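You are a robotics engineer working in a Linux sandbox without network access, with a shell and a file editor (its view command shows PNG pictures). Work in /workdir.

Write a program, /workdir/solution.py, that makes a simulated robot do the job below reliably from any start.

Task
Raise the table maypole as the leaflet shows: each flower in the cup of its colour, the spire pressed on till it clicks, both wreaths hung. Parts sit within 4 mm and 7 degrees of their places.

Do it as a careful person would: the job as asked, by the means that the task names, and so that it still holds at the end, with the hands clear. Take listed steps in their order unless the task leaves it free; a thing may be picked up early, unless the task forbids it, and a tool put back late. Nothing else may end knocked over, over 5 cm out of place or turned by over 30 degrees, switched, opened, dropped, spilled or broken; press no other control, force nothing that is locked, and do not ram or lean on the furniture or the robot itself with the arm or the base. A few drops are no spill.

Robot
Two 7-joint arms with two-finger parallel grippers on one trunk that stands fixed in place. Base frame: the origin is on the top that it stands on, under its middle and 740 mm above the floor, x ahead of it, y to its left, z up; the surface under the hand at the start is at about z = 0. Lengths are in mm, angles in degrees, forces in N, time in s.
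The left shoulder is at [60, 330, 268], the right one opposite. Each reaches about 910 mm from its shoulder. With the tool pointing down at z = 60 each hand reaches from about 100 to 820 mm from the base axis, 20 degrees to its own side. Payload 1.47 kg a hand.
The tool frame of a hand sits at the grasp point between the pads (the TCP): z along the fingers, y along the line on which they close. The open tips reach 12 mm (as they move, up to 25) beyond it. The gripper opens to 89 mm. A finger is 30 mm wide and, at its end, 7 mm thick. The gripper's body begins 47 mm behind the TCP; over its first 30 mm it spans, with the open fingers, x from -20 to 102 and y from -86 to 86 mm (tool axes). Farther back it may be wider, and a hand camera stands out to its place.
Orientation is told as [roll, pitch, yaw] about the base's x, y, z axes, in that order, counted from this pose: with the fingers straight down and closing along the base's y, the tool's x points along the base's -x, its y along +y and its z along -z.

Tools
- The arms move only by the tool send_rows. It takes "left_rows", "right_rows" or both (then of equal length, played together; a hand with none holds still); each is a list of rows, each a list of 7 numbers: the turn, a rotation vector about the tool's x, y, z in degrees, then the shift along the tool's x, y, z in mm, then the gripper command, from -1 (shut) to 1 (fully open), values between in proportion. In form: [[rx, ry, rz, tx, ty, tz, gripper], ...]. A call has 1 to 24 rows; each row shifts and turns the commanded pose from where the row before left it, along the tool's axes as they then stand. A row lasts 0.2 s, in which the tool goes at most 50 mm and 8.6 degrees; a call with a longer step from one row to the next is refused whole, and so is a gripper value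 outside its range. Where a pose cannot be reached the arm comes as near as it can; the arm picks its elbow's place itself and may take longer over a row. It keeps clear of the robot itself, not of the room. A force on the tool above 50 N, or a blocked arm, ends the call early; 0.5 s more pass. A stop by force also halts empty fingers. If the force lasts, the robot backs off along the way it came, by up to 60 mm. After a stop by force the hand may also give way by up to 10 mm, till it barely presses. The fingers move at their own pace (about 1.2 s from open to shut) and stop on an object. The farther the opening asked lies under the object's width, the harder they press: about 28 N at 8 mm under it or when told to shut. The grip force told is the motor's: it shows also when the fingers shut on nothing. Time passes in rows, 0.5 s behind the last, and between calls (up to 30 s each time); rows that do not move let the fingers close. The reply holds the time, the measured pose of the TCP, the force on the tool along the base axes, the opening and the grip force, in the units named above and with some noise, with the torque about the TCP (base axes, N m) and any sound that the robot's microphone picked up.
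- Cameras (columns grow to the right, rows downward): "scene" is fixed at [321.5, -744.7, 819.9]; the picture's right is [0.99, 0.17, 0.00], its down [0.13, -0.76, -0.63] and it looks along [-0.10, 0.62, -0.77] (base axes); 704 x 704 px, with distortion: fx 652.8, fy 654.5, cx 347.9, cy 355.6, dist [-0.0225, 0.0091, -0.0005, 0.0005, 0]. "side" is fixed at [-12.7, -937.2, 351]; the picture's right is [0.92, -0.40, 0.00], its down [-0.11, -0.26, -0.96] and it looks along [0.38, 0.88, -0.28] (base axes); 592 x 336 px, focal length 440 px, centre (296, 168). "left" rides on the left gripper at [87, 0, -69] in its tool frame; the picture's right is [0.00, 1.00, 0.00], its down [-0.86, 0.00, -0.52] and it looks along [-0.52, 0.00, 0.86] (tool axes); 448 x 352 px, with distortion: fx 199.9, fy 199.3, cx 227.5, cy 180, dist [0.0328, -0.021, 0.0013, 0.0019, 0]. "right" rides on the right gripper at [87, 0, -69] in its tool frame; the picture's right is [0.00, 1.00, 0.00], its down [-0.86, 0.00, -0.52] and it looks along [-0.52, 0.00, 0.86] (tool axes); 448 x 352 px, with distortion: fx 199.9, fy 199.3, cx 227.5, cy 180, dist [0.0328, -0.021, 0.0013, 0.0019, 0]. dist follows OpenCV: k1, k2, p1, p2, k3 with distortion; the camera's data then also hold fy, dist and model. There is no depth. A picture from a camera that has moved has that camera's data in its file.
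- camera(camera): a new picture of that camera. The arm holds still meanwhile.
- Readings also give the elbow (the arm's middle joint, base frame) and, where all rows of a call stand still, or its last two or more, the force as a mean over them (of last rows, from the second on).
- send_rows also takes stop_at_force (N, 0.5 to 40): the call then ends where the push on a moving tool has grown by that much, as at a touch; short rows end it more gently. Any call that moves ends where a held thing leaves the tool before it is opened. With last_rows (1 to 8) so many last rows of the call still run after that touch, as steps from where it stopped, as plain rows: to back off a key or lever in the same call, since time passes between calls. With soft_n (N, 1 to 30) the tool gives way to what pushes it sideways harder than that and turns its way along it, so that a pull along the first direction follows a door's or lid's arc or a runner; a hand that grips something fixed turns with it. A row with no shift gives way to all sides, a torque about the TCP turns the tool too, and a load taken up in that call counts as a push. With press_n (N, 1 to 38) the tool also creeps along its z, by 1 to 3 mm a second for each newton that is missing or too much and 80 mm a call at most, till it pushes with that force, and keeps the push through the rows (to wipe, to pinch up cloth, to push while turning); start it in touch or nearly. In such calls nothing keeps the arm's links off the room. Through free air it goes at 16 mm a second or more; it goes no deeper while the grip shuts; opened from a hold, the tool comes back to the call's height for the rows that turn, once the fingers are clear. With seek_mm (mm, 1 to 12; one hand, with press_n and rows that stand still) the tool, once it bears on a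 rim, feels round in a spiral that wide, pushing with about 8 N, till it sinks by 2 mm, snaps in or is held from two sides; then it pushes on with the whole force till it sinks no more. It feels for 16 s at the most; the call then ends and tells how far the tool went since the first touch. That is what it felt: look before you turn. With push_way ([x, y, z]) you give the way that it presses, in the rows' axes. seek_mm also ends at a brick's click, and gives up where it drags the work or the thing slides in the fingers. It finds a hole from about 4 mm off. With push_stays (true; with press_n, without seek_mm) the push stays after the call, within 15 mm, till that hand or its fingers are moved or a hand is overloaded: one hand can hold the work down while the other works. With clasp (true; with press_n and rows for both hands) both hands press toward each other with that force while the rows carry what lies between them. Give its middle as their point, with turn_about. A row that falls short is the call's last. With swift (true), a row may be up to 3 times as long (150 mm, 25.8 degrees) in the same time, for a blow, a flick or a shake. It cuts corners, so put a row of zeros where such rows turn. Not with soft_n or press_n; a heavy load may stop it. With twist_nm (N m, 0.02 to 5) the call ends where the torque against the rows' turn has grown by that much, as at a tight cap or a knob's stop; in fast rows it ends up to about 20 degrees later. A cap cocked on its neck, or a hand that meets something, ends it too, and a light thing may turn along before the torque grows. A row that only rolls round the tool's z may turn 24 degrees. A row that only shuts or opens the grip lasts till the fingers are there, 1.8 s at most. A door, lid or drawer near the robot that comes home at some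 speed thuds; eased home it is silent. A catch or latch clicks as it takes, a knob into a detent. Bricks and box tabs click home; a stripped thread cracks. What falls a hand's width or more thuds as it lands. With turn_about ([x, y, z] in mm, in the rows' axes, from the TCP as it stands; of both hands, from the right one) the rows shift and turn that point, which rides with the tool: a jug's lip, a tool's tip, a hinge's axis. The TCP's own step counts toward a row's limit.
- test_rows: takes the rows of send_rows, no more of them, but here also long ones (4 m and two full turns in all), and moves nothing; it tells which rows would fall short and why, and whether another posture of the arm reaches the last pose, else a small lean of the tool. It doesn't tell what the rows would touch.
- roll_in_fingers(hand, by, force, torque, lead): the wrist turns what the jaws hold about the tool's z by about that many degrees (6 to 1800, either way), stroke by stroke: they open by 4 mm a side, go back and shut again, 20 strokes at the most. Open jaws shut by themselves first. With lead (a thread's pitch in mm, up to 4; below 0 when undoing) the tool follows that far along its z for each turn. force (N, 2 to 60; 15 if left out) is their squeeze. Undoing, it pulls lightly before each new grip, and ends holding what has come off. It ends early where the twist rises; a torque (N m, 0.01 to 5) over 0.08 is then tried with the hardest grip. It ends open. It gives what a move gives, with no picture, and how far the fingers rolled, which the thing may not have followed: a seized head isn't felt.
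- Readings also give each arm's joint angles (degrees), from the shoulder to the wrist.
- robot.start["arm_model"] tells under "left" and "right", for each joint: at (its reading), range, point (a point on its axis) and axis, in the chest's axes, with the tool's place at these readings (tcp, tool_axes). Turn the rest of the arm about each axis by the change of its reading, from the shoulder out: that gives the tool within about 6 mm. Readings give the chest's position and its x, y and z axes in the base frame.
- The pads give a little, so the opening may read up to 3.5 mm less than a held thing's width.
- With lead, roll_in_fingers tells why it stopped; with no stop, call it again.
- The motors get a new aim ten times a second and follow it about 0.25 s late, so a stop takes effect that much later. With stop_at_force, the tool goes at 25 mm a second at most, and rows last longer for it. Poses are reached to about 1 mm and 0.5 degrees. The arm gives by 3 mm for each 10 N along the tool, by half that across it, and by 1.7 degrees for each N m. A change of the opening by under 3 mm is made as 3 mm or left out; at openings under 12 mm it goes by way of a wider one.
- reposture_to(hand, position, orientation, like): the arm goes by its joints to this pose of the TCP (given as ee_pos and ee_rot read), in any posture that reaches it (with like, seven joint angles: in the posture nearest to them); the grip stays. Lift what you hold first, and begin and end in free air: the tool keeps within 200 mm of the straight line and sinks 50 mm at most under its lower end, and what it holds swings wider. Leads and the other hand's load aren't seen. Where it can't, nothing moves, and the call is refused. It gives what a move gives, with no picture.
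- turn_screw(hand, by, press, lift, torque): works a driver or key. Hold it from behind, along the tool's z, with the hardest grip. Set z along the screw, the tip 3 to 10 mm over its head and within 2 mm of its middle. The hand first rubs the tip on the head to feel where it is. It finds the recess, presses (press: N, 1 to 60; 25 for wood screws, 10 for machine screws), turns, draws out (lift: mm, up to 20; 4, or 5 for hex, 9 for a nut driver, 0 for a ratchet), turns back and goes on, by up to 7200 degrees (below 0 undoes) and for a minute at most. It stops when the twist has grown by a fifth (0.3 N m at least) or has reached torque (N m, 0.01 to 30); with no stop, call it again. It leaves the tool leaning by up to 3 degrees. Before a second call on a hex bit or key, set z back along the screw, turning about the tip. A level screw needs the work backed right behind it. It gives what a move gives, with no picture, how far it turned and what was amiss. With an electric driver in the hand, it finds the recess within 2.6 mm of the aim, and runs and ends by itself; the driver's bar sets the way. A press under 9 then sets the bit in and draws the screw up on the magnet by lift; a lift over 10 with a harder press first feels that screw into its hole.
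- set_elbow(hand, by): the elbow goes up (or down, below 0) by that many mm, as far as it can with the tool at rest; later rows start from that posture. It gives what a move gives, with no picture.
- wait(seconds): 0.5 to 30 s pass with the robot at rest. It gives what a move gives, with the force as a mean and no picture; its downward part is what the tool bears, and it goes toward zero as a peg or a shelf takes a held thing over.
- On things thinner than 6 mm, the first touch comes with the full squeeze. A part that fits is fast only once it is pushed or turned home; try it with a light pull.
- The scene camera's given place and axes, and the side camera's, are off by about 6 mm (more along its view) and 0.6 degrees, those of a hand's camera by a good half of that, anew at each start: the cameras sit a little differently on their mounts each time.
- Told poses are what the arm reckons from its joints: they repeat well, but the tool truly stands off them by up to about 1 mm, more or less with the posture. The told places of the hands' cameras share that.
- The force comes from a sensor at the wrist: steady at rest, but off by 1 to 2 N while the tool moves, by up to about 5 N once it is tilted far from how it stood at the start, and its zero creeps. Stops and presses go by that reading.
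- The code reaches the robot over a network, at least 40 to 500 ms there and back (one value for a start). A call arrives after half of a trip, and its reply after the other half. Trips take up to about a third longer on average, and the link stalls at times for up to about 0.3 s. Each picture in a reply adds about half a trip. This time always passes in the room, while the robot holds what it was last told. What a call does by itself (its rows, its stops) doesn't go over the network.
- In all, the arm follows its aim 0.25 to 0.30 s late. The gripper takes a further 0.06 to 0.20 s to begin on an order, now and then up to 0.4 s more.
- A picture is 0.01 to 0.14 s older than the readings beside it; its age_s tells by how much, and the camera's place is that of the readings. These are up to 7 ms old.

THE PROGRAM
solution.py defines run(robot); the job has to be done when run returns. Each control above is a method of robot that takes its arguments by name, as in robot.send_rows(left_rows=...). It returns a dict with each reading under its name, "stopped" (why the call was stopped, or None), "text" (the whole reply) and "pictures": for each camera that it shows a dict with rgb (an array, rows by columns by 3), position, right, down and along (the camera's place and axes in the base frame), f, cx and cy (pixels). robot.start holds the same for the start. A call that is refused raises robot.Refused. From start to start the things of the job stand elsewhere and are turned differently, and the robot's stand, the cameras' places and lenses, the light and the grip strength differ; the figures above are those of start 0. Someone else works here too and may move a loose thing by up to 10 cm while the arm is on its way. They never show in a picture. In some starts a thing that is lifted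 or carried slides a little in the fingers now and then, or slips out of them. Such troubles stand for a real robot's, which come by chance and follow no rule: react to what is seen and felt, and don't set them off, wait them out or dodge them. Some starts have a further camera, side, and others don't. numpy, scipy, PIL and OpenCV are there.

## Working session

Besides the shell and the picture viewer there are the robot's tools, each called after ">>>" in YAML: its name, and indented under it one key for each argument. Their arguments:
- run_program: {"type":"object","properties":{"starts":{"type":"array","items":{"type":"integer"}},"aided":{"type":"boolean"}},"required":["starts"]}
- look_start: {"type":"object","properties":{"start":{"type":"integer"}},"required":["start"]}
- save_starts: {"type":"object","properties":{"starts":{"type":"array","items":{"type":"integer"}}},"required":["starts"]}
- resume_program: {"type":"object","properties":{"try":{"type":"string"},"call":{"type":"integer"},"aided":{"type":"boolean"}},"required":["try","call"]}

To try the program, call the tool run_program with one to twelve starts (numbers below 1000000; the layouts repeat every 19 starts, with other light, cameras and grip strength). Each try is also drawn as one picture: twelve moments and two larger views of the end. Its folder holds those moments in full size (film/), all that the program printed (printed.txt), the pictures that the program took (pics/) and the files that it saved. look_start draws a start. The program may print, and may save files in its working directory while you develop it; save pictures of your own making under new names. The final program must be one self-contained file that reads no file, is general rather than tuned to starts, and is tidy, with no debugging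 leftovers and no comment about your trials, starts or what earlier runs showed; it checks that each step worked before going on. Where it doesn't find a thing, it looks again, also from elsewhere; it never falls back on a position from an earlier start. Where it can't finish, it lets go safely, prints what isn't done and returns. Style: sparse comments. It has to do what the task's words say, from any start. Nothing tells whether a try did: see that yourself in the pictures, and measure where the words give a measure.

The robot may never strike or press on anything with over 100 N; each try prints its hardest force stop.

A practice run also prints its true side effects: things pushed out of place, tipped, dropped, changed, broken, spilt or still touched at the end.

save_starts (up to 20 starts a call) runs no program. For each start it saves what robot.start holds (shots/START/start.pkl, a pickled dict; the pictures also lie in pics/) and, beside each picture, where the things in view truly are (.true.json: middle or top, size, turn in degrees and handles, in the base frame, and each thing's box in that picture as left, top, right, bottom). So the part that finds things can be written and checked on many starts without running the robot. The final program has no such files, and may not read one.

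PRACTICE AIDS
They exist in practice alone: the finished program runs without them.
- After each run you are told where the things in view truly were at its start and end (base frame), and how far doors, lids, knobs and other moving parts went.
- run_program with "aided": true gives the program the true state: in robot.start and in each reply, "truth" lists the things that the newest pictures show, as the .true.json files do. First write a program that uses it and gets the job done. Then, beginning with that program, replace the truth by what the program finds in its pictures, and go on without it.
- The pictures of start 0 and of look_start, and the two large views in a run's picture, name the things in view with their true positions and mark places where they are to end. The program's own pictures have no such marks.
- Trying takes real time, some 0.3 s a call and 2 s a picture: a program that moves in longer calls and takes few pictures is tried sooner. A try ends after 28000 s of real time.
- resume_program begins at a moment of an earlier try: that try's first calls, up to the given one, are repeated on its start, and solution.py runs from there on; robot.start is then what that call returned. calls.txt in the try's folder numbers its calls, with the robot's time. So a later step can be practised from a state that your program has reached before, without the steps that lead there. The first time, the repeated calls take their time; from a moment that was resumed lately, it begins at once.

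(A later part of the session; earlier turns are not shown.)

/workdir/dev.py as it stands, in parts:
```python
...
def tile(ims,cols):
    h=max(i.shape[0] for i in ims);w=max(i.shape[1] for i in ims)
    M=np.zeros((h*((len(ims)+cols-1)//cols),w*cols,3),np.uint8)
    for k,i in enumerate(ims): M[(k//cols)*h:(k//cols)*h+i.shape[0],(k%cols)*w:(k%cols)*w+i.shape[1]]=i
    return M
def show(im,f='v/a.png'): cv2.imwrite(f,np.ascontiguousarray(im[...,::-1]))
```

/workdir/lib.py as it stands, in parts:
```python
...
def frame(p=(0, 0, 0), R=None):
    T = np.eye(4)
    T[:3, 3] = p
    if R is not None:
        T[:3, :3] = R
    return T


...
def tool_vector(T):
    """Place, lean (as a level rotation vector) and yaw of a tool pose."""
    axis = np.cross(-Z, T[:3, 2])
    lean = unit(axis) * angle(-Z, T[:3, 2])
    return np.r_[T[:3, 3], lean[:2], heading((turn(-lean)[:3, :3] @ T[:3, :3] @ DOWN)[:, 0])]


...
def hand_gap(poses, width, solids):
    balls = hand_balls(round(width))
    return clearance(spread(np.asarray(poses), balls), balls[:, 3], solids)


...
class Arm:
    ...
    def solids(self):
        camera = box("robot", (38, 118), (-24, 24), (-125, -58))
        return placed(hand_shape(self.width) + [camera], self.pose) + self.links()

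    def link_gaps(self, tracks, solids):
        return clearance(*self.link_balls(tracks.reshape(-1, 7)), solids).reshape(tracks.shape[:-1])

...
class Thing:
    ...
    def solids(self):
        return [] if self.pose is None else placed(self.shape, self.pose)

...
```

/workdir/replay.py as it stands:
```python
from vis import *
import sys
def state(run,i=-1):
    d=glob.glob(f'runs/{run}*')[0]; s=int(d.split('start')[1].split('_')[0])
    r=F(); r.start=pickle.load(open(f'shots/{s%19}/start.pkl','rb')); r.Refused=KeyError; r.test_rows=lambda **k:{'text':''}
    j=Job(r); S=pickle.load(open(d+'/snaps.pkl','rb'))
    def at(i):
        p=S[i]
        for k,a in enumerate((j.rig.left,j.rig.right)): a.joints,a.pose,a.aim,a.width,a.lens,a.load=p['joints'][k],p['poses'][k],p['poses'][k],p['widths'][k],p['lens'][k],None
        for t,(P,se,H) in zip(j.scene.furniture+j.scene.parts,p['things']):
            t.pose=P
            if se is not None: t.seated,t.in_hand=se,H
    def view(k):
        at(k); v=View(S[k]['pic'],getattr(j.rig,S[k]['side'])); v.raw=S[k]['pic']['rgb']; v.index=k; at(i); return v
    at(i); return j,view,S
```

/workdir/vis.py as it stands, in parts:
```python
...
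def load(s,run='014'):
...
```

View /workdir/start0/pics/000_scene.png

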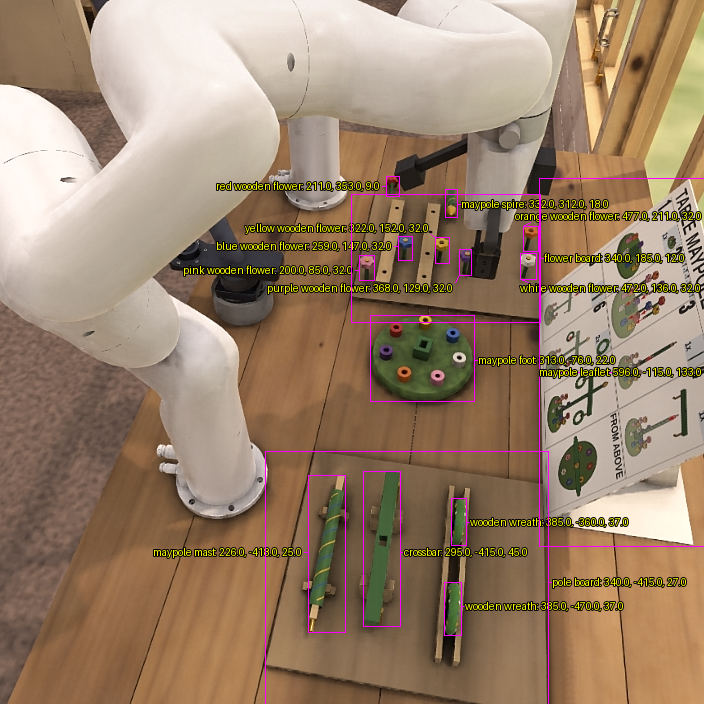

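```bash
cd /workdir && cat src/90_mech.py | head -100; cat src/91_wreath.py; cat vis.py; cat tools_truth.py
```

```text
import pickle
np.set_printoptions(precision=1,suppress=True,linewidth=160)
PICS=[]
class Load:
    def __init__(s,solids,H):
        s.solids,s.H=solids,H
    def balls_in_hand(s):
        out=[]
        for o in s.solids:
            k=np.argmax(o.half); r=np.sort(o.half)[1]
            for u in np.linspace(-1,1,int(o.half[k]/5)+1): out.append(np.r_[put(s.H@o.T,np.eye(3)[k]*u*max(0,o.half[k]-r)),r])
        return np.array(out)
def run(robot):
    try: run2(robot)
    finally: pickle.dump(dict(pics=PICS),open('data.pkl','wb'))
def run2(robot):
    rig=Rig(robot); L,R=rig.left,rig.right
    T={t['name']:t for t in robot.start['truth']}
    def pic(a,name=''):
        d=robot.camera(camera=a.side); PICS.append(dict(name=name,side=a.side,pic=d['pictures'][a.side],pose=a.pose,width=a.width,truth=d.get('truth'),H=a.load.H if a.load else None)); return d
    def tr(a,n):
        d=pic(a,n); return [(t['centre'],t['yaw'],t['tilt']) for t in d['truth'] if n in t['name']]
    def st(a,tag,d=None):
        print(tag,a.pose[:3,3],a.force,a.width,a.squeeze,{k[:30]:(v if not isinstance(v,str) else v[:40]) for k,v in (d or {}).items() if not k.startswith(('left','right','chest')) and k not in('text','truth','pictures','stopped')})
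    foot=frame(T['maypole foot']['centre']*np.array([1,1,0]))@turn(Z,T['maypole foot']['yaw'])
    kit=frame(T['crossbar']['centre']*np.array([1,1,0]))@turn(Z,T['crossbar']['yaw'])
    fixed=stand_shape()+placed(pole_board_shape(),kit)+placed(flower_board_shape(),kit@shift(-600,45))+placed(leaflet_shape(),kit@shift(-300,301))+placed(foot_shape(),foot)
    things={'bar':placed(crossbar_shape(),kit@shift(z=54)),'w':placed([box(None,(-85,85),(84,96),(9,66))],kit)}
    for n,t in T.items():
        if 'flower' in n and 'wooden' in n: things[n]=[rod(None,(t['centre'][2]-23,t['centre'][2]+23),13,at=t['centre'][:2])]
    def world(): return fixed+sum(things.values(),[])
    def pick(a,P,solids,grips,w):
        opts=[];Gs=[]
        for c,F,phi,gx,gz in grips:
            G=P@F@turn(Y,phi)@frame(R=DOWN)@shift(-gx,0,-gz)
            gap=hand_gap([G],w+14,world())[0]
            if gap>1: opts.append((c,shift(z=50)@G,[G]));Gs.append(G)
            print('gap',phi,round(gap,1),end='; ')
        a.grip(w+14)
        i=a.travel(opts,world()); print('grip',i,a.joints); pic(a,'hover')
        a.settle(Gs[i]); pic(a,'at'); a.grip(0); st(a,'shut')
        a.load=Load(solids,inv(a.pose)@P); pic(a,'shut')
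        a.move(shift(z=70)@a.aim); st(a,'up')
    def bring(a,places,off):
        opts=[];Gs=[]
        for c,P in places:
            G=P@inv(a.load.H)
            gap=hand_gap([G,frame(off)@G,shift(z=-15)@G],a.width+10,world()).min()
            if gap>2: opts.append((c+10*max(0,20-gap),frame(off)@G,[G]));Gs.append(G)
        i=a.travel(opts,world()); print('place',i,len(opts),a.joints,tool_vector(Gs[i]))
        return Gs[i]
    def insert(a,G,name,above,force=8):
        a.settle(shift(z=above)@G); st(a,'pre'); print(tr(a,name))
        hit=a.feel(shift(z=-3)@G,5); st(a,'feel'); print('left',a.pose[2,3]-G[2,3],tr(a,name))
        if a.pose[2,3]-G[2,3]>2:
            d=a.press(-Z,force,seek_mm=5); st(a,'seek',d); print('left',a.pose[2,3]-G[2,3],tr(a,name))
    def release(a,w,name):
        a.grip(w+10); a.load=None; a.move(a.aim@shift(z=-60)); print('end',tr(a,name))
    L.untwist(world(),True); print(L.joints)
    mast=along(put(kit,(3,-69,25))+[0,102.5,0],-Y,Z)
    pick(R,mast,mast_shape(),[(0,shift(z=h)@turn(Z,psi),phi,gx,gz) for h in (100,) for psi in (0,180) for phi,gx,gz in ((-55,-2,19),)],16)
    print(tr(R,'mast'))
    seat=foot@shift(z=21)
    G=bring(R,[(0,seat@turn(Z,a)) for a in (0,180)],(0,0,70))
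    insert(R,G,'mast',28); release(R,16,'mast'); things['mast']=placed(mast_shape(),seat)
    del things['bar']
    pick(R,kit@shift(z=54),crossbar_shape(),[(0,shift(z=8)@turn(Z,psi),0,0,14) for psi in (0,180)],18)
    print(tr(R,'crossbar'))
    bar=foot@shift(z=197)
    G=bring(R,[(0,bar)],(0,0,55))
    insert(R,G,'crossbar',34); release(R,18,'crossbar'); things['bar']=placed(crossbar_shape(),bar)
    print(tr(R,'mast'))
    R.untwist(world(),True)
    h=np.radians(-103); ax=np.array([np.cos(h),np.sin(h),0.05])
    spire=along(np.array(T['maypole spire']['centre'])-41*ax,ax,Z)
    pick(L,spire,spire_shape(),[(0,shift(z=32)@turn(Z,psi),phi,gx,gz) for psi in (0,180) for phi,gx,gz in ((-60,-5,22),)],15)
    print(tr(L,'spire'))
    G=bring(L,[(0,foot@shift(z=213)@turn(Z,a)) for a in range(0,360,20)],(0,0,45))
    insert(L,G,'spire',18)
    for f in (15,25,35):
        d=L.press(-Z,f,rows=5); st(L,'press',d); print('left',L.pose[2,3]-G[2,3],tr(L,'spire'))
        if 'heard' in d: break
    release(L,15,'spire'); things['spire']=placed(spire_shape(),foot@shift(z=213))
    L.untwist(world(),True)
    del things['w']
    for k,x in enumerate((-55,55)):
        W=kit@shift(x,90,37)@turn(X,90)
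        pick(R,W,wreath_shape(),[(0,turn(Z,90+s*40)@shift(22.5)@along((0,0,0),X,Y*t),s*t*40*-1,gx,14) for s in (1,-1) for t in (1,-1) for gx in (0,)],12)
        print(tr(R,'wreath'))
        hook=bar@shift(80*(2*k-1),0,HOOK_FLOOR-6)
        places=[(abs(angle((hook@turn(X,f)@turn(Z,a)@inv(R.load.H))[:3,2],-Z)-45),hook@turn(X,f)@turn(Z,a)) for f in (90,-90) for a in range(0,360,10)]
        G=bring(R,places,-35*foot[:3,1]); print(tr(R,'wreath'))
        R.settle(G); st(R,'on'); print(tr(R,'wreath'))
        R.feel(shift(z=-14)@G,3,2); st(R,'down'); print('left',R.pose[2,3]-G[2,3],tr(R,'wreath'))
        release(R,12,'wreath')
    R.untwist(world(),True); print(tr(R,'wreath'))
    robot.camera(camera='scene')
    pickle.dump(dict(pics=PICS),open('data.pkl','wb'))
import pickle
np.set_printoptions(precision=1,suppress=True,linewidth=160)
PICS=[]
class Load:
    def __init__(s,solids,H):
        s.solids,s.H=solids,H
    def balls_in_hand(s):
        out=[]
        for o in s.solids:
            k=np.argmax(o.half); r=np.sort(o.half)[1]
            for u in np.linspace(-1,1,int(o.half[k]/5)+1): out.append(np.r_[put(s.H@o.T,np.eye(3)[k]*u*max(0,o.half[k]-r)),r])
        return np.array(out)
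def run(robot):
    try: run2(robot)
    finally: pickle.dump(dict(pics=PICS),open('data.pkl','wb'))
def run2(robot):
    rig=Rig(robot); L,R=rig.left,rig.right
    T={}
    def pic(a,name=''):
        d=robot.camera(camera=a.side); PICS.append(dict(name=name,side=a.side,pic=d['pictures'][a.side],pose=a.pose,width=a.width,truth=d.get('truth'),H=a.load.H if a.load else None)); return d
    def tr(a,n):
        d=pic(a,n); return [(t['centre'],t['yaw'],t['tilt']) for t in d['truth'] if n in t['name'] or 'mast' in t['name']]
    def st(a,tag,d=None):
        print(tag,a.pose[:3,3],a.force,a.width,a.squeeze,{k[:30]:(v if not isinstance(v,str) else v[:40]) for k,v in (d or {}).items() if not k.startswith(('left','right','chest')) and k not in('text','truth','pictures','stopped')})
    foot=shift(365,-73)@turn(Z,57)
    kit=shift(346,-382)@turn(Z,-90)
    fixed=stand_shape()+placed(pole_board_shape(),kit)+placed(flower_board_shape(),kit@shift(-600,45))+placed(leaflet_shape(),kit@shift(-300,301))+placed(foot_shape(),foot)
    things={'bar':placed(crossbar_shape(),kit@shift(z=54)),'w':placed([box(None,(-85,85),(84,96),(9,66))],kit)}
    for n,t in T.items():
        if 'flower' in n and 'wooden' in n: things[n]=[rod(None,(t['centre'][2]-23,t['centre'][2]+23),13,at=t['centre'][:2])]
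    def world(): return fixed+sum(things.values(),[])
    def pick(a,P,solids,grips,w):
        opts=[];Gs=[]
        for c,F,phi,gx,gz in grips:
            G=P@F@turn(Y,phi)@frame(R=DOWN)@shift(-gx,0,-gz)
            gap=hand_gap([G],w+14,world())[0]
            if gap>1: opts.append((c,shift(z=50)@G,[G]));Gs.append(G)
            print('gap',phi,round(gap,1),end='; ')
        a.grip(w+14)
        i=a.travel(opts,world()); print('grip',i,a.joints); pic(a,'hover')
        a.settle(Gs[i]); pic(a,'at'); a.grip(0); st(a,'shut')
        a.load=Load(solids,inv(a.pose)@P); pic(a,'shut')
        a.move(shift(z=70)@a.aim); st(a,'up')
    def bring(a,places,off):
        opts=[];Gs=[]
        for c,P in places:
            G=P@inv(a.load.H)
            gap=hand_gap([G,frame(off)@G,shift(z=-15)@G],a.width+10,world()).min()
            if gap>2: opts.append((c+10*max(0,20-gap),frame(off)@G,[G]));Gs.append(G)
        print(len(opts),[round(o[0]) for o in opts]); i=a.travel(opts,world()); print('place',i,len(opts),a.joints,tool_vector(Gs[i]))
        return Gs[i]
    def insert(a,G,name,above,force=8):
        a.settle(shift(z=above)@G); st(a,'pre'); print(tr(a,name))
        hit=a.feel(shift(z=-3)@G,5); st(a,'feel'); print('left',a.pose[2,3]-G[2,3],tr(a,name))
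        if a.pose[2,3]-G[2,3]>2:
            d=a.press(-Z,force,seek_mm=5); st(a,'seek',d); print('left',a.pose[2,3]-G[2,3],tr(a,name))
    def release(a,w,name):
        a.grip(w+10); a.load=None; a.move(a.aim@shift(z=-60)); print('end',tr(a,name))
    bar=foot@shift(z=197); things['bar']=placed(crossbar_shape(),bar); things['mast']=placed(mast_shape(),foot@shift(z=21))
    L.opening=0; st(L,'0'); L.send(L.still(3)); st(L,'still'); L.move(shift(-2,1,2)@L.aim); st(L,'moved'); L.grip(26); st(L,'open'); L.send(L.still(3)); st(L,'still')
    G=shift(z=60)@L.aim@shift(z=-30); p=L.line(G); print(tool_vector(G)); L.send(L.rows(p,p.steps(30))+L.still(1)); st(L,'back'); things['spire']=placed(spire_shape(),foot@shift(z=213))
    L.untwist(world(),True)
    del things['w']
    for k,x in enumerate((-55,55)):
        W=kit@shift(x,90,37)@turn(X,90)
        pick(R,W,wreath_shape(),[(0,along((0,0,0),Y,X*t),0,-26,27) for t in (1,-1)],12)
        print(tr(R,'wreath'))
        hook=bar@shift(80*(2*k-1),0,HOOK_FLOOR-6)
        places=[(abs(angle((hook@turn(X,f)@turn(Z,a)@inv(R.load.H))[:3,2],-Z)-25),hook@turn(X,f)@turn(Z,a)) for f in (90,-90) for a in range(0,360,6)]
        G=bring(R,places,-35*foot[:3,1]); print(tr(R,'wreath'))
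        R.settle(G); st(R,'on'); print(tr(R,'wreath'))
        R.feel(shift(z=-14)@G,3,2); st(R,'down'); print('left',R.pose[2,3]-G[2,3],tr(R,'wreath'))
        release(R,12,'wreath')
    R.untwist(world(),True); print(tr(R,'wreath'))
    robot.camera(camera='scene')
    pickle.dump(dict(pics=PICS),open('data.pkl','wb'))
import subprocess,pickle,time,importlib.util,os
import glob
open('lib.py','w').write(''.join(open(p).read() for p in sorted(glob.glob('src/[1-8]*.py'))))
from lib import *
from dev import tile,show
np.set_printoptions(precision=2,suppress=True,linewidth=170)
class F: pass
def load(s,run='014'):
    r=F(); r.start=pickle.load(open(f'shots/{s%19}/start.pkl','rb')); g=Rig(r)
    P=pickle.load(open(f'runs/{run}_start{s}/data.pkl','rb'))['pics']; V=[]
    for p in P:
        for a,j,T in zip((g.left,g.right),p['joints'],p['poses']): a.joints,a.pose=j,T
        v=View(p['pic'],getattr(g,p['side'])); v.name=p['name']; v.raw=p['pic']['rgb']; V.append(v)
    T={}
    for p in P:
        for t in p['truth']:
            n=t['name']
            if n=='wooden wreath':
                if any(k.startswith(n) and abs(T[k]['centre'][1]-t['centre'][1])<20 for k in T): continue
                n+=str(sum(k.startswith(n) for k in T))
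            T[n]=t
    return g,V,T
def overlay(v,shapes,others=[],size=300,half=None,pose=None):
    allp=np.concatenate([s.edges[:,0] for s in shapes[0]]); px=v.project(allp,pose); c=(px.min(0)+px.max(0))/2; h=half or min(220,max(np.ptp(px,axis=0).max()/2*1.15+4,12))
    k=size/(2*h); M=np.array([[k,0,size/2-k*c[0]],[0,k,size/2-k*c[1]]]); im=cv2.warpAffine(v.raw,M,(size,size),flags=cv2.INTER_CUBIC)
    for i,sh in enumerate(shapes):
        p,n,col,cr=v.outline(sh,sum(shapes[:i]+shapes[i+1:],others))
        if not len(p): continue
        q=v.project(p,pose); gap,cl=v.find_edges(q,n,col,cr,2.5)
        for a,g_,c_ in zip(q,gap,cl):
            a=a@M[:,:2].T+M[:,2]
            cv2.circle(im,(int(a[0]*8),int(a[1]*8)),9,(0,255,255) if c_>0.2 and abs(g_)<1.2 else (255,0,0) if c_>0.2 else (255,0,255),-1,cv2.LINE_AA,3)
    return im
def calibrate(g,V,T,show_=False):
    ft=T['maypole foot']; foot=shift(*ft['centre'][:2])@turn(Z,ft['yaw']); out=[]
    for a in (g.left,g.right):
        vs=[v for v in V if v.arm is a and v.name=='foot']
        G=Guess(foot_shape(),foot,(5,5,0.01,0.01,0.01,3))
        a.lens=a.lens@fit([G],vs,[],[(vs,np.array([3,3,3,.3,.3,.3]))],(6,4,2,1,1))[0]
        if show_: print(a.side,G.pose[:3,3]-foot[:3,3],round(heading(G.pose[:3,0])-ft['yaw'],2),round(G.match,2),a.lens[:3,3],turn_of(a.lens))
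        out.append(G.pose)
    return out
import json,glob,pickle
def truth(s):
    T={}
    for f in glob.glob(f'shots/{s}/pics/*.true.json'):
        for t in json.load(open(f))['things']:
            T[(t['name'],tuple(t.get('centre',t.get('top',[]))))]=t
    return T
if __name__=='__main__':
  for s in range(19):
    d=pickle.load(open(f'shots/{s}/start.pkl','rb'))
    print('== start',s,d['left_ee_pos'],d['right_ee_pos'],list(d['pictures']), d['pictures']['scene']['position'],d['pictures']['left']['f'])
    T=truth(s)
    for k in sorted(T):
        t=T[k]
        if 'size' not in t: print('  ??',t); continue
        n=t['name'].replace('wooden ','').replace('maypole ','').replace(' flower','')
        print(' |',n,[int(x) for x in t['centre']],int(t['yaw']),t['tilt'],end='')
    print()
```

```bash
cd /workdir && for r in 008 009 010 011 012 013; do echo == $r; grep -E "^(end|left|press|\[\()" runs/${r}_start7/printed.txt | cut -c1-200 | head -24; done 2>/dev/null | head -90
```

```text
== 008
[([278.0, -385.0, 95.0], -180.0, 90)]
[([366.0, -73.0, 150.0], -129.0, 0)]
left 21.300000000000068 [([366.0, -73.0, 144.0], -129.0, 0)]
left 1.0000000000000568 [([365.0, -75.0, 124.0], -126.0, 1)]
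end [([365.0, -74.0, 124.0], -126.0, 0)]
== 009
[([278.0, -385.0, 96.0], -180.0, 90)]
[([366.0, -73.0, 151.0], -129.0, 0)]
left 21.60000000000008 [([366.0, -73.0, 144.0], -129.0, 0)]
left 0.9000000000000625 [([363.0, -73.0, 124.0], -126.0, 1)]
end [([365.0, -73.0, 124.0], -126.0, 0)]
[([346.0, -382.0, 115.0], -90.0, 0)]
[([366.0, -74.0, 221.0], 57.0, 0)]
left -0.9999999999999716 [([366.0, -74.0, 187.0], 57.0, 0)]
end [([365.0, -74.0, 187.0], 57.0, 0)]
[([365.0, -74.0, 124.0], -125.0, 0)]
[([488.0, 232.0, 88.0], 33.0, 87)]
[([365.0, -74.0, 273.0], 55.0, 2)]
left -0.26883165375002704 [([366.0, -74.0, 255.0], 54.0, 1)]
press [380.1 -55.8 249.5] [ 0.4  0.1 11.7] 14.7 27.7 {'time': 96.6, 'heard': 'snap'}
left -2.1688316537500327 [([368.0, -75.0, 253.0], 55.0, 1)]
press [381.3 -56.3 244.7] [ 0.7  0.  19.7] 14.7 27.8 {'time': 98.2}
left -6.968831653750044 [([368.0, -78.0, 253.0], 55.0, 1)]
press [382.6 -56.5 236.6] [ 0.8  0.6 26.4] 14.4 27.5 {'time': 99.9}
left -15.068831653750038 [([367.0, -82.0, 253.0], 55.0, 2)]
== 010
[([277.0, -385.0, 95.0], -178.0, 90)]
[([366.0, -73.0, 151.0], -129.0, 1)]
left 22.00000000000003 [([366.0, -73.0, 144.0], -129.0, 0)]
left 0.6000000000000227 [([366.0, -74.0, 124.0], -126.0, 1)]
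end [([367.0, -75.0, 124.0], -125.0, 2)]
[([347.0, -382.0, 115.0], -90.0, 0)]
[([365.0, -74.0, 221.0], 57.0, 0)]
left 29.100000000000023 [([366.0, -74.0, 217.0], 57.0, 0)]
left 28.80000000000001 [([365.0, -78.0, 216.0], 57.0, 1)]
end [([237.0, -5.0, 15.0], 59.0, 104)]
[([369.0, -76.0, 124.0], -123.0, 3)]
[([487.0, 233.0, 89.0], 84.0, 87)]
[([364.0, -73.0, 273.0], 57.0, 2)]
left 11.940790284478226 [([365.0, -73.0, 267.0], 57.0, 3)]
left 11.440790284478226 [([370.0, -76.0, 266.0], 57.0, 3)]
press [382.2 -60.4 262.6] [-0.4  0.7 13.7] 14.7 28.4 {'time': 127.2}
left 11.140790284478271 [([370.0, -78.0, 266.0], 57.0, 3)]
press [383.4 -59.2 254.9] [ 0.4  1.4 16.7] 15.3 28.2 {'time': 128.9}
left 3.440790284478254 [([375.0, -72.0, 259.0], 56.0, 33)]
press [386.6 -56.1 233.7] [ 2.7  3.5 15.2] 15.3 28.2 {'time': 130.6}
left -17.759209715521763 [([379.0, -67.0, 246.0], 18.0, 53)]
== 011
== 012
left_ee_pos: [390.7, -32.8, 320.2]
left_ee_rot: [-0.2, -59.7, -122.7]
left_wrist_force: [0.5, 0.2, -0.1]
left_moment: [-0.03, 0.03, -0.05]
left_gripper_width: 26.4
left_grasp_force: 0.1
left_joint angles: [-51.3, 17.3, 82.5, 114.1, 45.2, 72.6, 70.7]
left_elbow: [159.1, 369.9, 545.9]
left joints allow a turn about the tool's z of: [320.0, -110.0]
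left_ee_pos: [390.5, -32.8, 319.8]
left_ee_rot: [-0.2, -59.8, -122.7]
left_wrist_force: [0.6, 0.1, -0.1]
left_mean force: [0.66, -0.07, -0.06]
left_moment: [-0.02, 0.03, -0.06]
left_gripper_width: 26.4
left_grasp_force: 0.1
left_joint angles: [-51.3, 17.3, 82.6, 114.2, 45.2, 72.5, 70.6]
[([364.0, -73.0, 124.0], -125.0, 0), ([437.0, -327.0, 107.0], -90.0, 90), ([436.0, -437.0, 38.0], -90.0, 90)]
== 013
[([364.0, -73.0, 124.0], -125.0, 0), ([437.0, -327.0, 107.0], -90.0, 90), ([436.0, -437.0, 37.0], -90.0, 90)]
[([364.0, -73.0, 124.0], -125.0, 0), ([350.0, -160.0, 158.0], 57.0, 90), ([436.0, -437.0, 37.0], -90.0, 90)]
[([364.0, -73.0, 124.0], -125.0, 0), ([322.0, -141.0, 159.0], 57.0, 90), ([436.0, -437.0, 37.0], -90.0, 90)]
left -14.61787276199999 [([363.0, -74.0, 123.0], -125.0, 1), ([321.0, -140.0, 144.0], 57.0, 90), ([436.0, -437.0, 37.0], -90.0, 90)]
end [([363.0, -75.0, 124.0], -125.0, 1), ([322.0, -141.0, 143.0], 58.0, 90), ([436.0, -437.0, 37.0], -90.0, 90)]
[([363.0, -75.0, 124.0], -125.0, 1), ([322.0, -141.0, 143.0], 58.0, 90), ([436.0, -437.0, 108.0], -90.0, 90)]
[([363.0, -75.0, 124.0], -125.0, 1), ([322.0, -141.0, 143.0], 58.0, 90), ([440.0, -26.0, 159.0], 56.0, 90)]
[([363.0, -75.0, 124.0], -125.0, 1), ([322.0, -141.0, 143.0], 58.0, 90), ([410.0, -7.0, 159.0], 56.0, 90)]
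left -13.794730986530027 [([366.0, -72.0, 124.0], -125.0, 1), ([323.0, -139.0, 152.0], 57.0, 91), ([411.0, -6.0, 145.0], 57.0, 90)]
end [([364.0, -74.0, 124.0], -125.0, 0), ([323.0, -140.0, 147.0], 58.0, 90), ([409.0, -6.0, 147.0], 59.0, 90)]
[([364.0, -74.0, 124.0], -125.0, 0), ([323.0, -140.0, 147.0], 58.0, 90), ([409.0, -6.0, 147.0], 59.0, 90)]
```

```bash
cd /workdir && grep -E "orange" runs/017_start7/log.txt | head -5 | cut -c1-200; grep -E "orange|TROUB|heard" runs/016_start7/log.txt | head -12 | cut -c1-200; grep -E "push|creep" runs/017_start7/log.txt | cut -c1-150 | head -44
```

```text
   70   32 #70 find orange flower True [16, 17, 18, 19] 0.36 0.63 orange flower@[439. 276.  32.] err[-1.1  0.8 -0.3] tilt 3.1/0 yaw -145/95.0
  399   59 #332 find orange flower True [66, 67, 68] 0.56 0.87 orange flower@[439. 275.  32.] err[-0.6 -0.2  0.3] tilt 0.5/0 yaw -25/95.0
  415   61 #351 took orange flower 24.9 [-63.2 -18.5  71.1 142.9  24.9  46.3  54.2]
  419   61 #354   refit [70] 0.73/114 orange flower@[ 322. -113.   72.] err[-0.1 -0.1  0.7] tilt 0.2/1 yaw -3/117.0 [0.2 0.1]
  442   62 #371   refit [73, 71, 72] 0.60/285 orange flower@[ 323. -113.   72.] err[-0.4 -0.1  0.5] tilt 0.8/1 yaw -3/117.0 [0.5 0.7]
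   71   32 #70 find orange flower True [16, 17, 18, 19] 0.37 0.63 orange flower@[440. 276.  32.] err[-0.3  1.2  0.3] tilt 1.8/0 yaw -146/95.0
  334   54 #274 find orange flower True [59, 60, 61] 0.63 0.89 orange flower@[473. 291.  19.] err[0.1 0.8 1. ] tilt 75.1/76 yaw 50/109.0
  340   55 #283 find orange flower True [62, 63, 64] 0.66 0.88 orange flower@[473. 291.  18.] err[0.2 0.7 0. ] tilt 75.9/76 yaw 45/109.0
  360   57 #296 find orange flower True [65, 66, 67] 0.63 0.77 orange flower@[472. 291.  18.] err[-1.4  1.2 -0.1] tilt 75.4/76 yaw 46/109.0
  374   57 #300 TROUBLE in fetch no way to take the orange flower
  380   59 #309 find orange flower True [68, 69, 70] 0.63 0.87 orange flower@[474. 291.  18.] err[ 0.8  0.9 -0. ] tilt 75.5/76 yaw 47/109.0
  394   61 #320 find orange flower True [71, 72, 73] 0.64 0.79 orange flower@[472. 291.  18.] err[-1.3  1.2 -0.3] tilt 76.6/76 yaw 56/109.0
  402   61 #323 TROUBLE in fetch no way to take the orange flower
  408   62 #332 find orange flower True [74, 75, 76] 0.60 0.80 orange flower@[474. 290.  18.] err[0.6 0.5 0.1] tilt 75.7/76 yaw 48/109.0
  422   64 #343 find orange flower True [77, 78, 79] 0.58 0.71 orange flower@[471. 291.  17.] err[-1.6  1.1 -0.7] tilt 75.1/76 yaw 46/109.0
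  436   64 #347 TROUBLE in fetch no way to take the orange flower
  443   65 #356 find orange flower True [80, 81, 82] 0.65 0.90 orange flower@[474. 291.  18.] err[ 0.7  0.8 -0. ] tilt 76.0/76 yaw 48/109.0
  118   38 #88    creep False [ 0.   0.1 -0.2]
  132   38 #100    creep False [0.3 0.4 0.6]
  134   38 #101   push True [ 413.2 -105.3   73.1   -0.    -0.    26.9] [0.1 0.1 0.2] [-0.1  0.2  0.3]
  159   42 #124    creep False [0.1 0.3 0. ]
  173   42 #136    creep False [-0.4 -0.4 -0.9]
  175   42 #137   push True [419.4 -55.4  73.3   0.   -0.1  86.7] [ 0.2 -0.3  0.4] [ 0.5 -0.5  0. ]
  201   46 #163    creep False [-0.1  0.5 -0.1]
  213   46 #172    creep False [ 0.1  0.1 -0.3]
  214   46 #173   push False [384.6 -19.3  73.4   0.1  -0.  146.7] [ 0.8 -0.2 12. ] [-0.5  0.  -0.5]
  237   48 #191    creep False [-0.1 -0.4 -0.9]
  239   48 #192   push True [384.3 -19.2  73.3  -0.   -1.3 146.4] [-0.1 -0.2 -0.1] [-0.3 -0.4 -0.4]
  278   52 #226    creep False [-0.4 -0.5  0.1]
  293   52 #238    creep False [ 0.2  0.4 -0.3]
  294   52 #239   push False [ 332.1  -25.1   73.2    8.9  -17.9 -153.5] [ 0.5  0.2 12.9] [-0.8 -0.1  0. ]
  318   54 #257    creep False [ 0.  -0.4  0.3]
  319   54 #258   push False [ 332.   -25.5   72.5    9.7  -16.6 -154.1] [-0.2 -0.7 12.5] [-0.7 -0.3 -0.5]
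  342   55 #276    creep False [-0.2 -0.5  0.2]
  344   55 #277   push True [ 331.8  -25.4   72.1    9.3  -16.1 -154.7] [ 0.5 -0.4  0.5] [-0.4 -0.2 -0.3]
  372   58 #305    creep False [-0.1  0.2  0.1]
  385   58 #317    creep False [-0.5  0.   0.2]
  387   58 #318   push True [307.5 -65.4  73.6  -0.    0.  -93.3] [-0.5 -0.3 -0.3] [-0.8 -0.4  0. ]
  412   61 #349    creep False [-0.4  0.1  0.1]
  424   61 #359    creep False [-0.2 -0.2  0.1]
  426   61 #360   push False [ 322.8 -113.4   73.5   -0.     0.1  -93.3] [-0.2 -0.1 12.2] [-0.4  0.  -0.8]
  451   62 #378    creep False [ 0.6 -0.6 -0.8]
  452   62 #379   push False [ 323.  -113.6   73.4   -0.4    0.6  -93. ] [ 0.5 -0.4 11.7] [-0.4 -0.1 -0.9]
  472   63 #394    creep False [ 0.1  0.2 -0.3]
  473   63 #395   push False [ 323.1 -113.4   73.2   -0.8    0.5  -92.5] [-0.  -0.3 12. ] [-0.2 -0.4 -0.7]
  494   64 #413    creep False [ 0.2 -0.4  0.2]
  496   64 #414   push True [ 323.1 -113.2   73.2   -1.1    0.3  -92.8] [ 0.1  0.6 -0.1] [-0.5 -0.8  0. ]
  536   67 #450    creep False [-0.4 -0.5  0.5]
  550   67 #462    creep False [ 0.3  0.1 -0.3]
  552   67 #463   push True [ 375.9 -127.9   70.8  -18.1   35.7 -153.1] [-0.1  0.   0.5] [ 0.7 -0.5  0.3]
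  582   70 #491    creep False [0.3 0.6 0.3]
  609   71 #510    creep False [-0.1 -1.  -0.1]
  612   71 #511   push True [ 371.5  -57.2  122.5  -48.5   24.6 -117. ] [-0.2 -0.9 -0.3] [-0.3  1.4  0.2]
  647   75 #543    creep False [0.2 0.1 0.4]
  667   76 #560    creep False [ 0.1  0.1 -0.4]
  670   76 #561   push True [ 328.4 -107.   223.1   -1.3   -1.9 -124.8] [ 0.   0.9 -0.6] [-0.1 -0.1  0.6]
```

```bash
cd /workdir && python - <<'E'
import pickle,numpy as np
np.set_printoptions(precision=0,suppress=True,linewidth=200)
S=pickle.load(open('runs/016_start7/snaps.pkl','rb'))
last=None
for i,s in enumerate(S[:62]):
    t=[t for t in s['truth'] if 'orange' in t['name']]
    if t and (last is None or t[0]['centre']!=last[1]):
        print(last, '->', i,t[0]['centre'],t[0]['tilt'])
    if t: last=(i,t[0]['centre'])
E
grep -E "grip|took|DONE|find .*flower" runs/016_start7/log.txt | sed -n 8,34p | cut -c1-190
```

```text
None -> 0 [440.0, 275.0, 32.0] 0
(19, [440.0, 275.0, 32.0]) -> 20 [477.0, 292.0, 21.0] 71
(20, [477.0, 292.0, 21.0]) -> 21 [473.0, 290.0, 18.0] 76
   71   34 #70 find pink flower True [16, 17, 18, 19] 0.31 0.60 pink flower@[203. 318.  24.] err[0.  0.6 0.8] tilt 1.5/0 yaw -159/-98.0
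  106   36 #81 find white flower True [20, 21, 22] 0.56 0.94 white flower@[479. 167.  32.] err[-0.  -0.5  0.3] tilt 0.3/0 yaw -8/-128.0
  106   37 #82 grip left (array([479.1, 167.5,  61.1,   0. ,   0.3,  81.7]), array([ 0. ,  0. , 22.6]))
  120   37 #90 took white flower 24.9 [ -7.9   6.2  29.4 130.3  -4.5  44.6 -73.6]
  134   38 #102 DONE white flower [0.1 0.1 0.2] [-0.5 -0.2  0.2]
  142   39 #112 find blue flower True [27, 28, 29] 0.64 0.94 blue flower@[322. 187.  32.] err[-0.  -0.3  0.3] tilt 0.2/0 yaw -124/116.0
  142   40 #115 grip left (array([322. , 186.7,  61.1,  -0.1,   0.1,  86.2]), array([ 0. ,  0. , 22.6]))
  158   40 #123 took blue flower 24.9 [  1.4 -26.6  28.7 159.5  17.6  45.6 -78.7]
  171   41 #135 DONE blue flower [-0.5  0.1 -0. ] [ 0.2  0.5 -0.4]
  179   43 #145 find yellow flower True [34, 35, 36] 0.54 0.83 yellow flower@[382. 201.  32.] err[ 0.  -0.1  0. ] tilt 0.5/0 yaw 107/-133.0
  179   44 #149 grip left (array([382.3, 200.9,  60.8,   0.1,   0.5,  77.2]), array([ 0. ,  0. , 22.6]))
  194   44 #157 took yellow flower 24.9 [ -2.8 -14.3  25.  150.8   9.1  42.9 -88. ]
  211   44 #172 DONE yellow flower [-0.3  0.8 -0.3] [ 2.1  0.6 -0.6]
  225   46 #182 find red flower True [41, 42, 43] 0.59 0.88 red flower@[217. 228.  23.] err[ 0.5 -0.3  0.5] tilt 0.5/0 yaw -23/-143.0
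  225   47 #185 grip left (array([ 220.6,  228.3,   51.6,   -2.6,   20.3, -173.4]), array([ 3.8, -0. , 21.9]))
  243   47 #193 took red flower 24.9 [ 31.2 -32.3 -10.4 166.    5.1  63.6  26.7]
  282   49 #227 DONE red flower [-1.2  0.3 -0.7] [-0.3  0.2 -0.7]
  293   51 #239 find purple flower True [52, 53, 54] 0.57 0.88 purple flower@[406. 140.  32.] err[-0.5 -0.2  0.4] tilt 0.6/0 yaw -135/165.0
  293   52 #240 grip left (array([ 405.5,  140.1,   61.2,   -0.6,    0. , -104.5]), array([ 0. ,  0. , 22.6]))
  309   52 #249 took purple flower 25.2 [ 23.5  -4.6   5.1 142.2   1.4  42.2 103. ]
  325   53 #264 DONE purple flower [-0.3 -0.4 -0.8] [-0.6 -0.1 -0.3]
  334   54 #274 find orange flower True [59, 60, 61] 0.63 0.89 orange flower@[473. 291.  19.] err[0.1 0.8 1. ] tilt 75.1/76 yaw 50/109.0
  340   55 #283 find orange flower True [62, 63, 64] 0.66 0.88 orange flower@[473. 291.  18.] err[0.2 0.7 0. ] tilt 75.9/76 yaw 45/109.0
  340   55 #283 grip left None
  349   55 #287 grip left None
  360   57 #296 find orange flower True [65, 66, 67] 0.63 0.77 orange flower@[472. 291.  18.] err[-1.4  1.2 -0.1] tilt 75.4/76 yaw 46/109.0
  360   57 #296 grip right None
```

```bash
cd /workdir && cat > t16.py <<'E'
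from replay import *
j,view,S=state('016',19)
sc=j.scene
for k in (17,18,19,20,21):
    s=S[k]; print(k,s['side'],tool_vector(s['poses'][0]),s['widths'],s['joints'][0])
o=[p for p in sc.flowers if p.colour=='orange'][0]
o.pose=frame((440,275,9))
T=S[20]['poses'][0]
print(hand_gap([T],88,o.solids()), j.rig.left.link_gaps(S[20]['joints'][0][None],o.solids()))
show(tile([cv2.resize(S[k]['pic']['rgb'],None,fx=1,fy=1) for k in (20,21)],2))
E
python t16.py; sed -n 68,78p runs/016_start7/calls.txt
```

```text
17 right [379.6  500.2  320.3    0.09  -0.03  70.  ] (88.8, 88.8) [ -32.8  -22.8    3.9  124.1    1.5   78.6 -139.6]
18 right [379.6 500.2 320.3   0.   -0.   70. ] (88.8, 88.8) [ -32.8  -22.8    3.9  124.1    1.5   78.6 -139.6]
19 right [379.7  500.1  320.3    0.09  -0.03  70.  ] (88.8, 88.8) [ -32.8  -22.8    3.9  124.1    1.5   78.6 -139.6]
20 left [461.   281.3  123.4   -0.27  -0.07  60.2 ] (88.8, 88.8) [ -19.2   -3.9   26.   139.6    2.8   43.8 -115.1]
21 left [583.2  206.1  123.2   -0.22   0.01  60.2 ] (88.8, 88.8) [-13.5  22.1  29.4 109.5 -13.3  51.7 -97.3]
[25.] [25.]
68 69.0 s test_rows
69 70.8 s send_rows
70 70.8 s camera
71 96.4 s test_rows
72 99.2 s send_rows
73 99.4 s test_rows
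74 102.0 s send_rows
75 102.1 s camera
76 102.3 s test_rows
77 103.9 s send_rows
78 104.0 s camera
```

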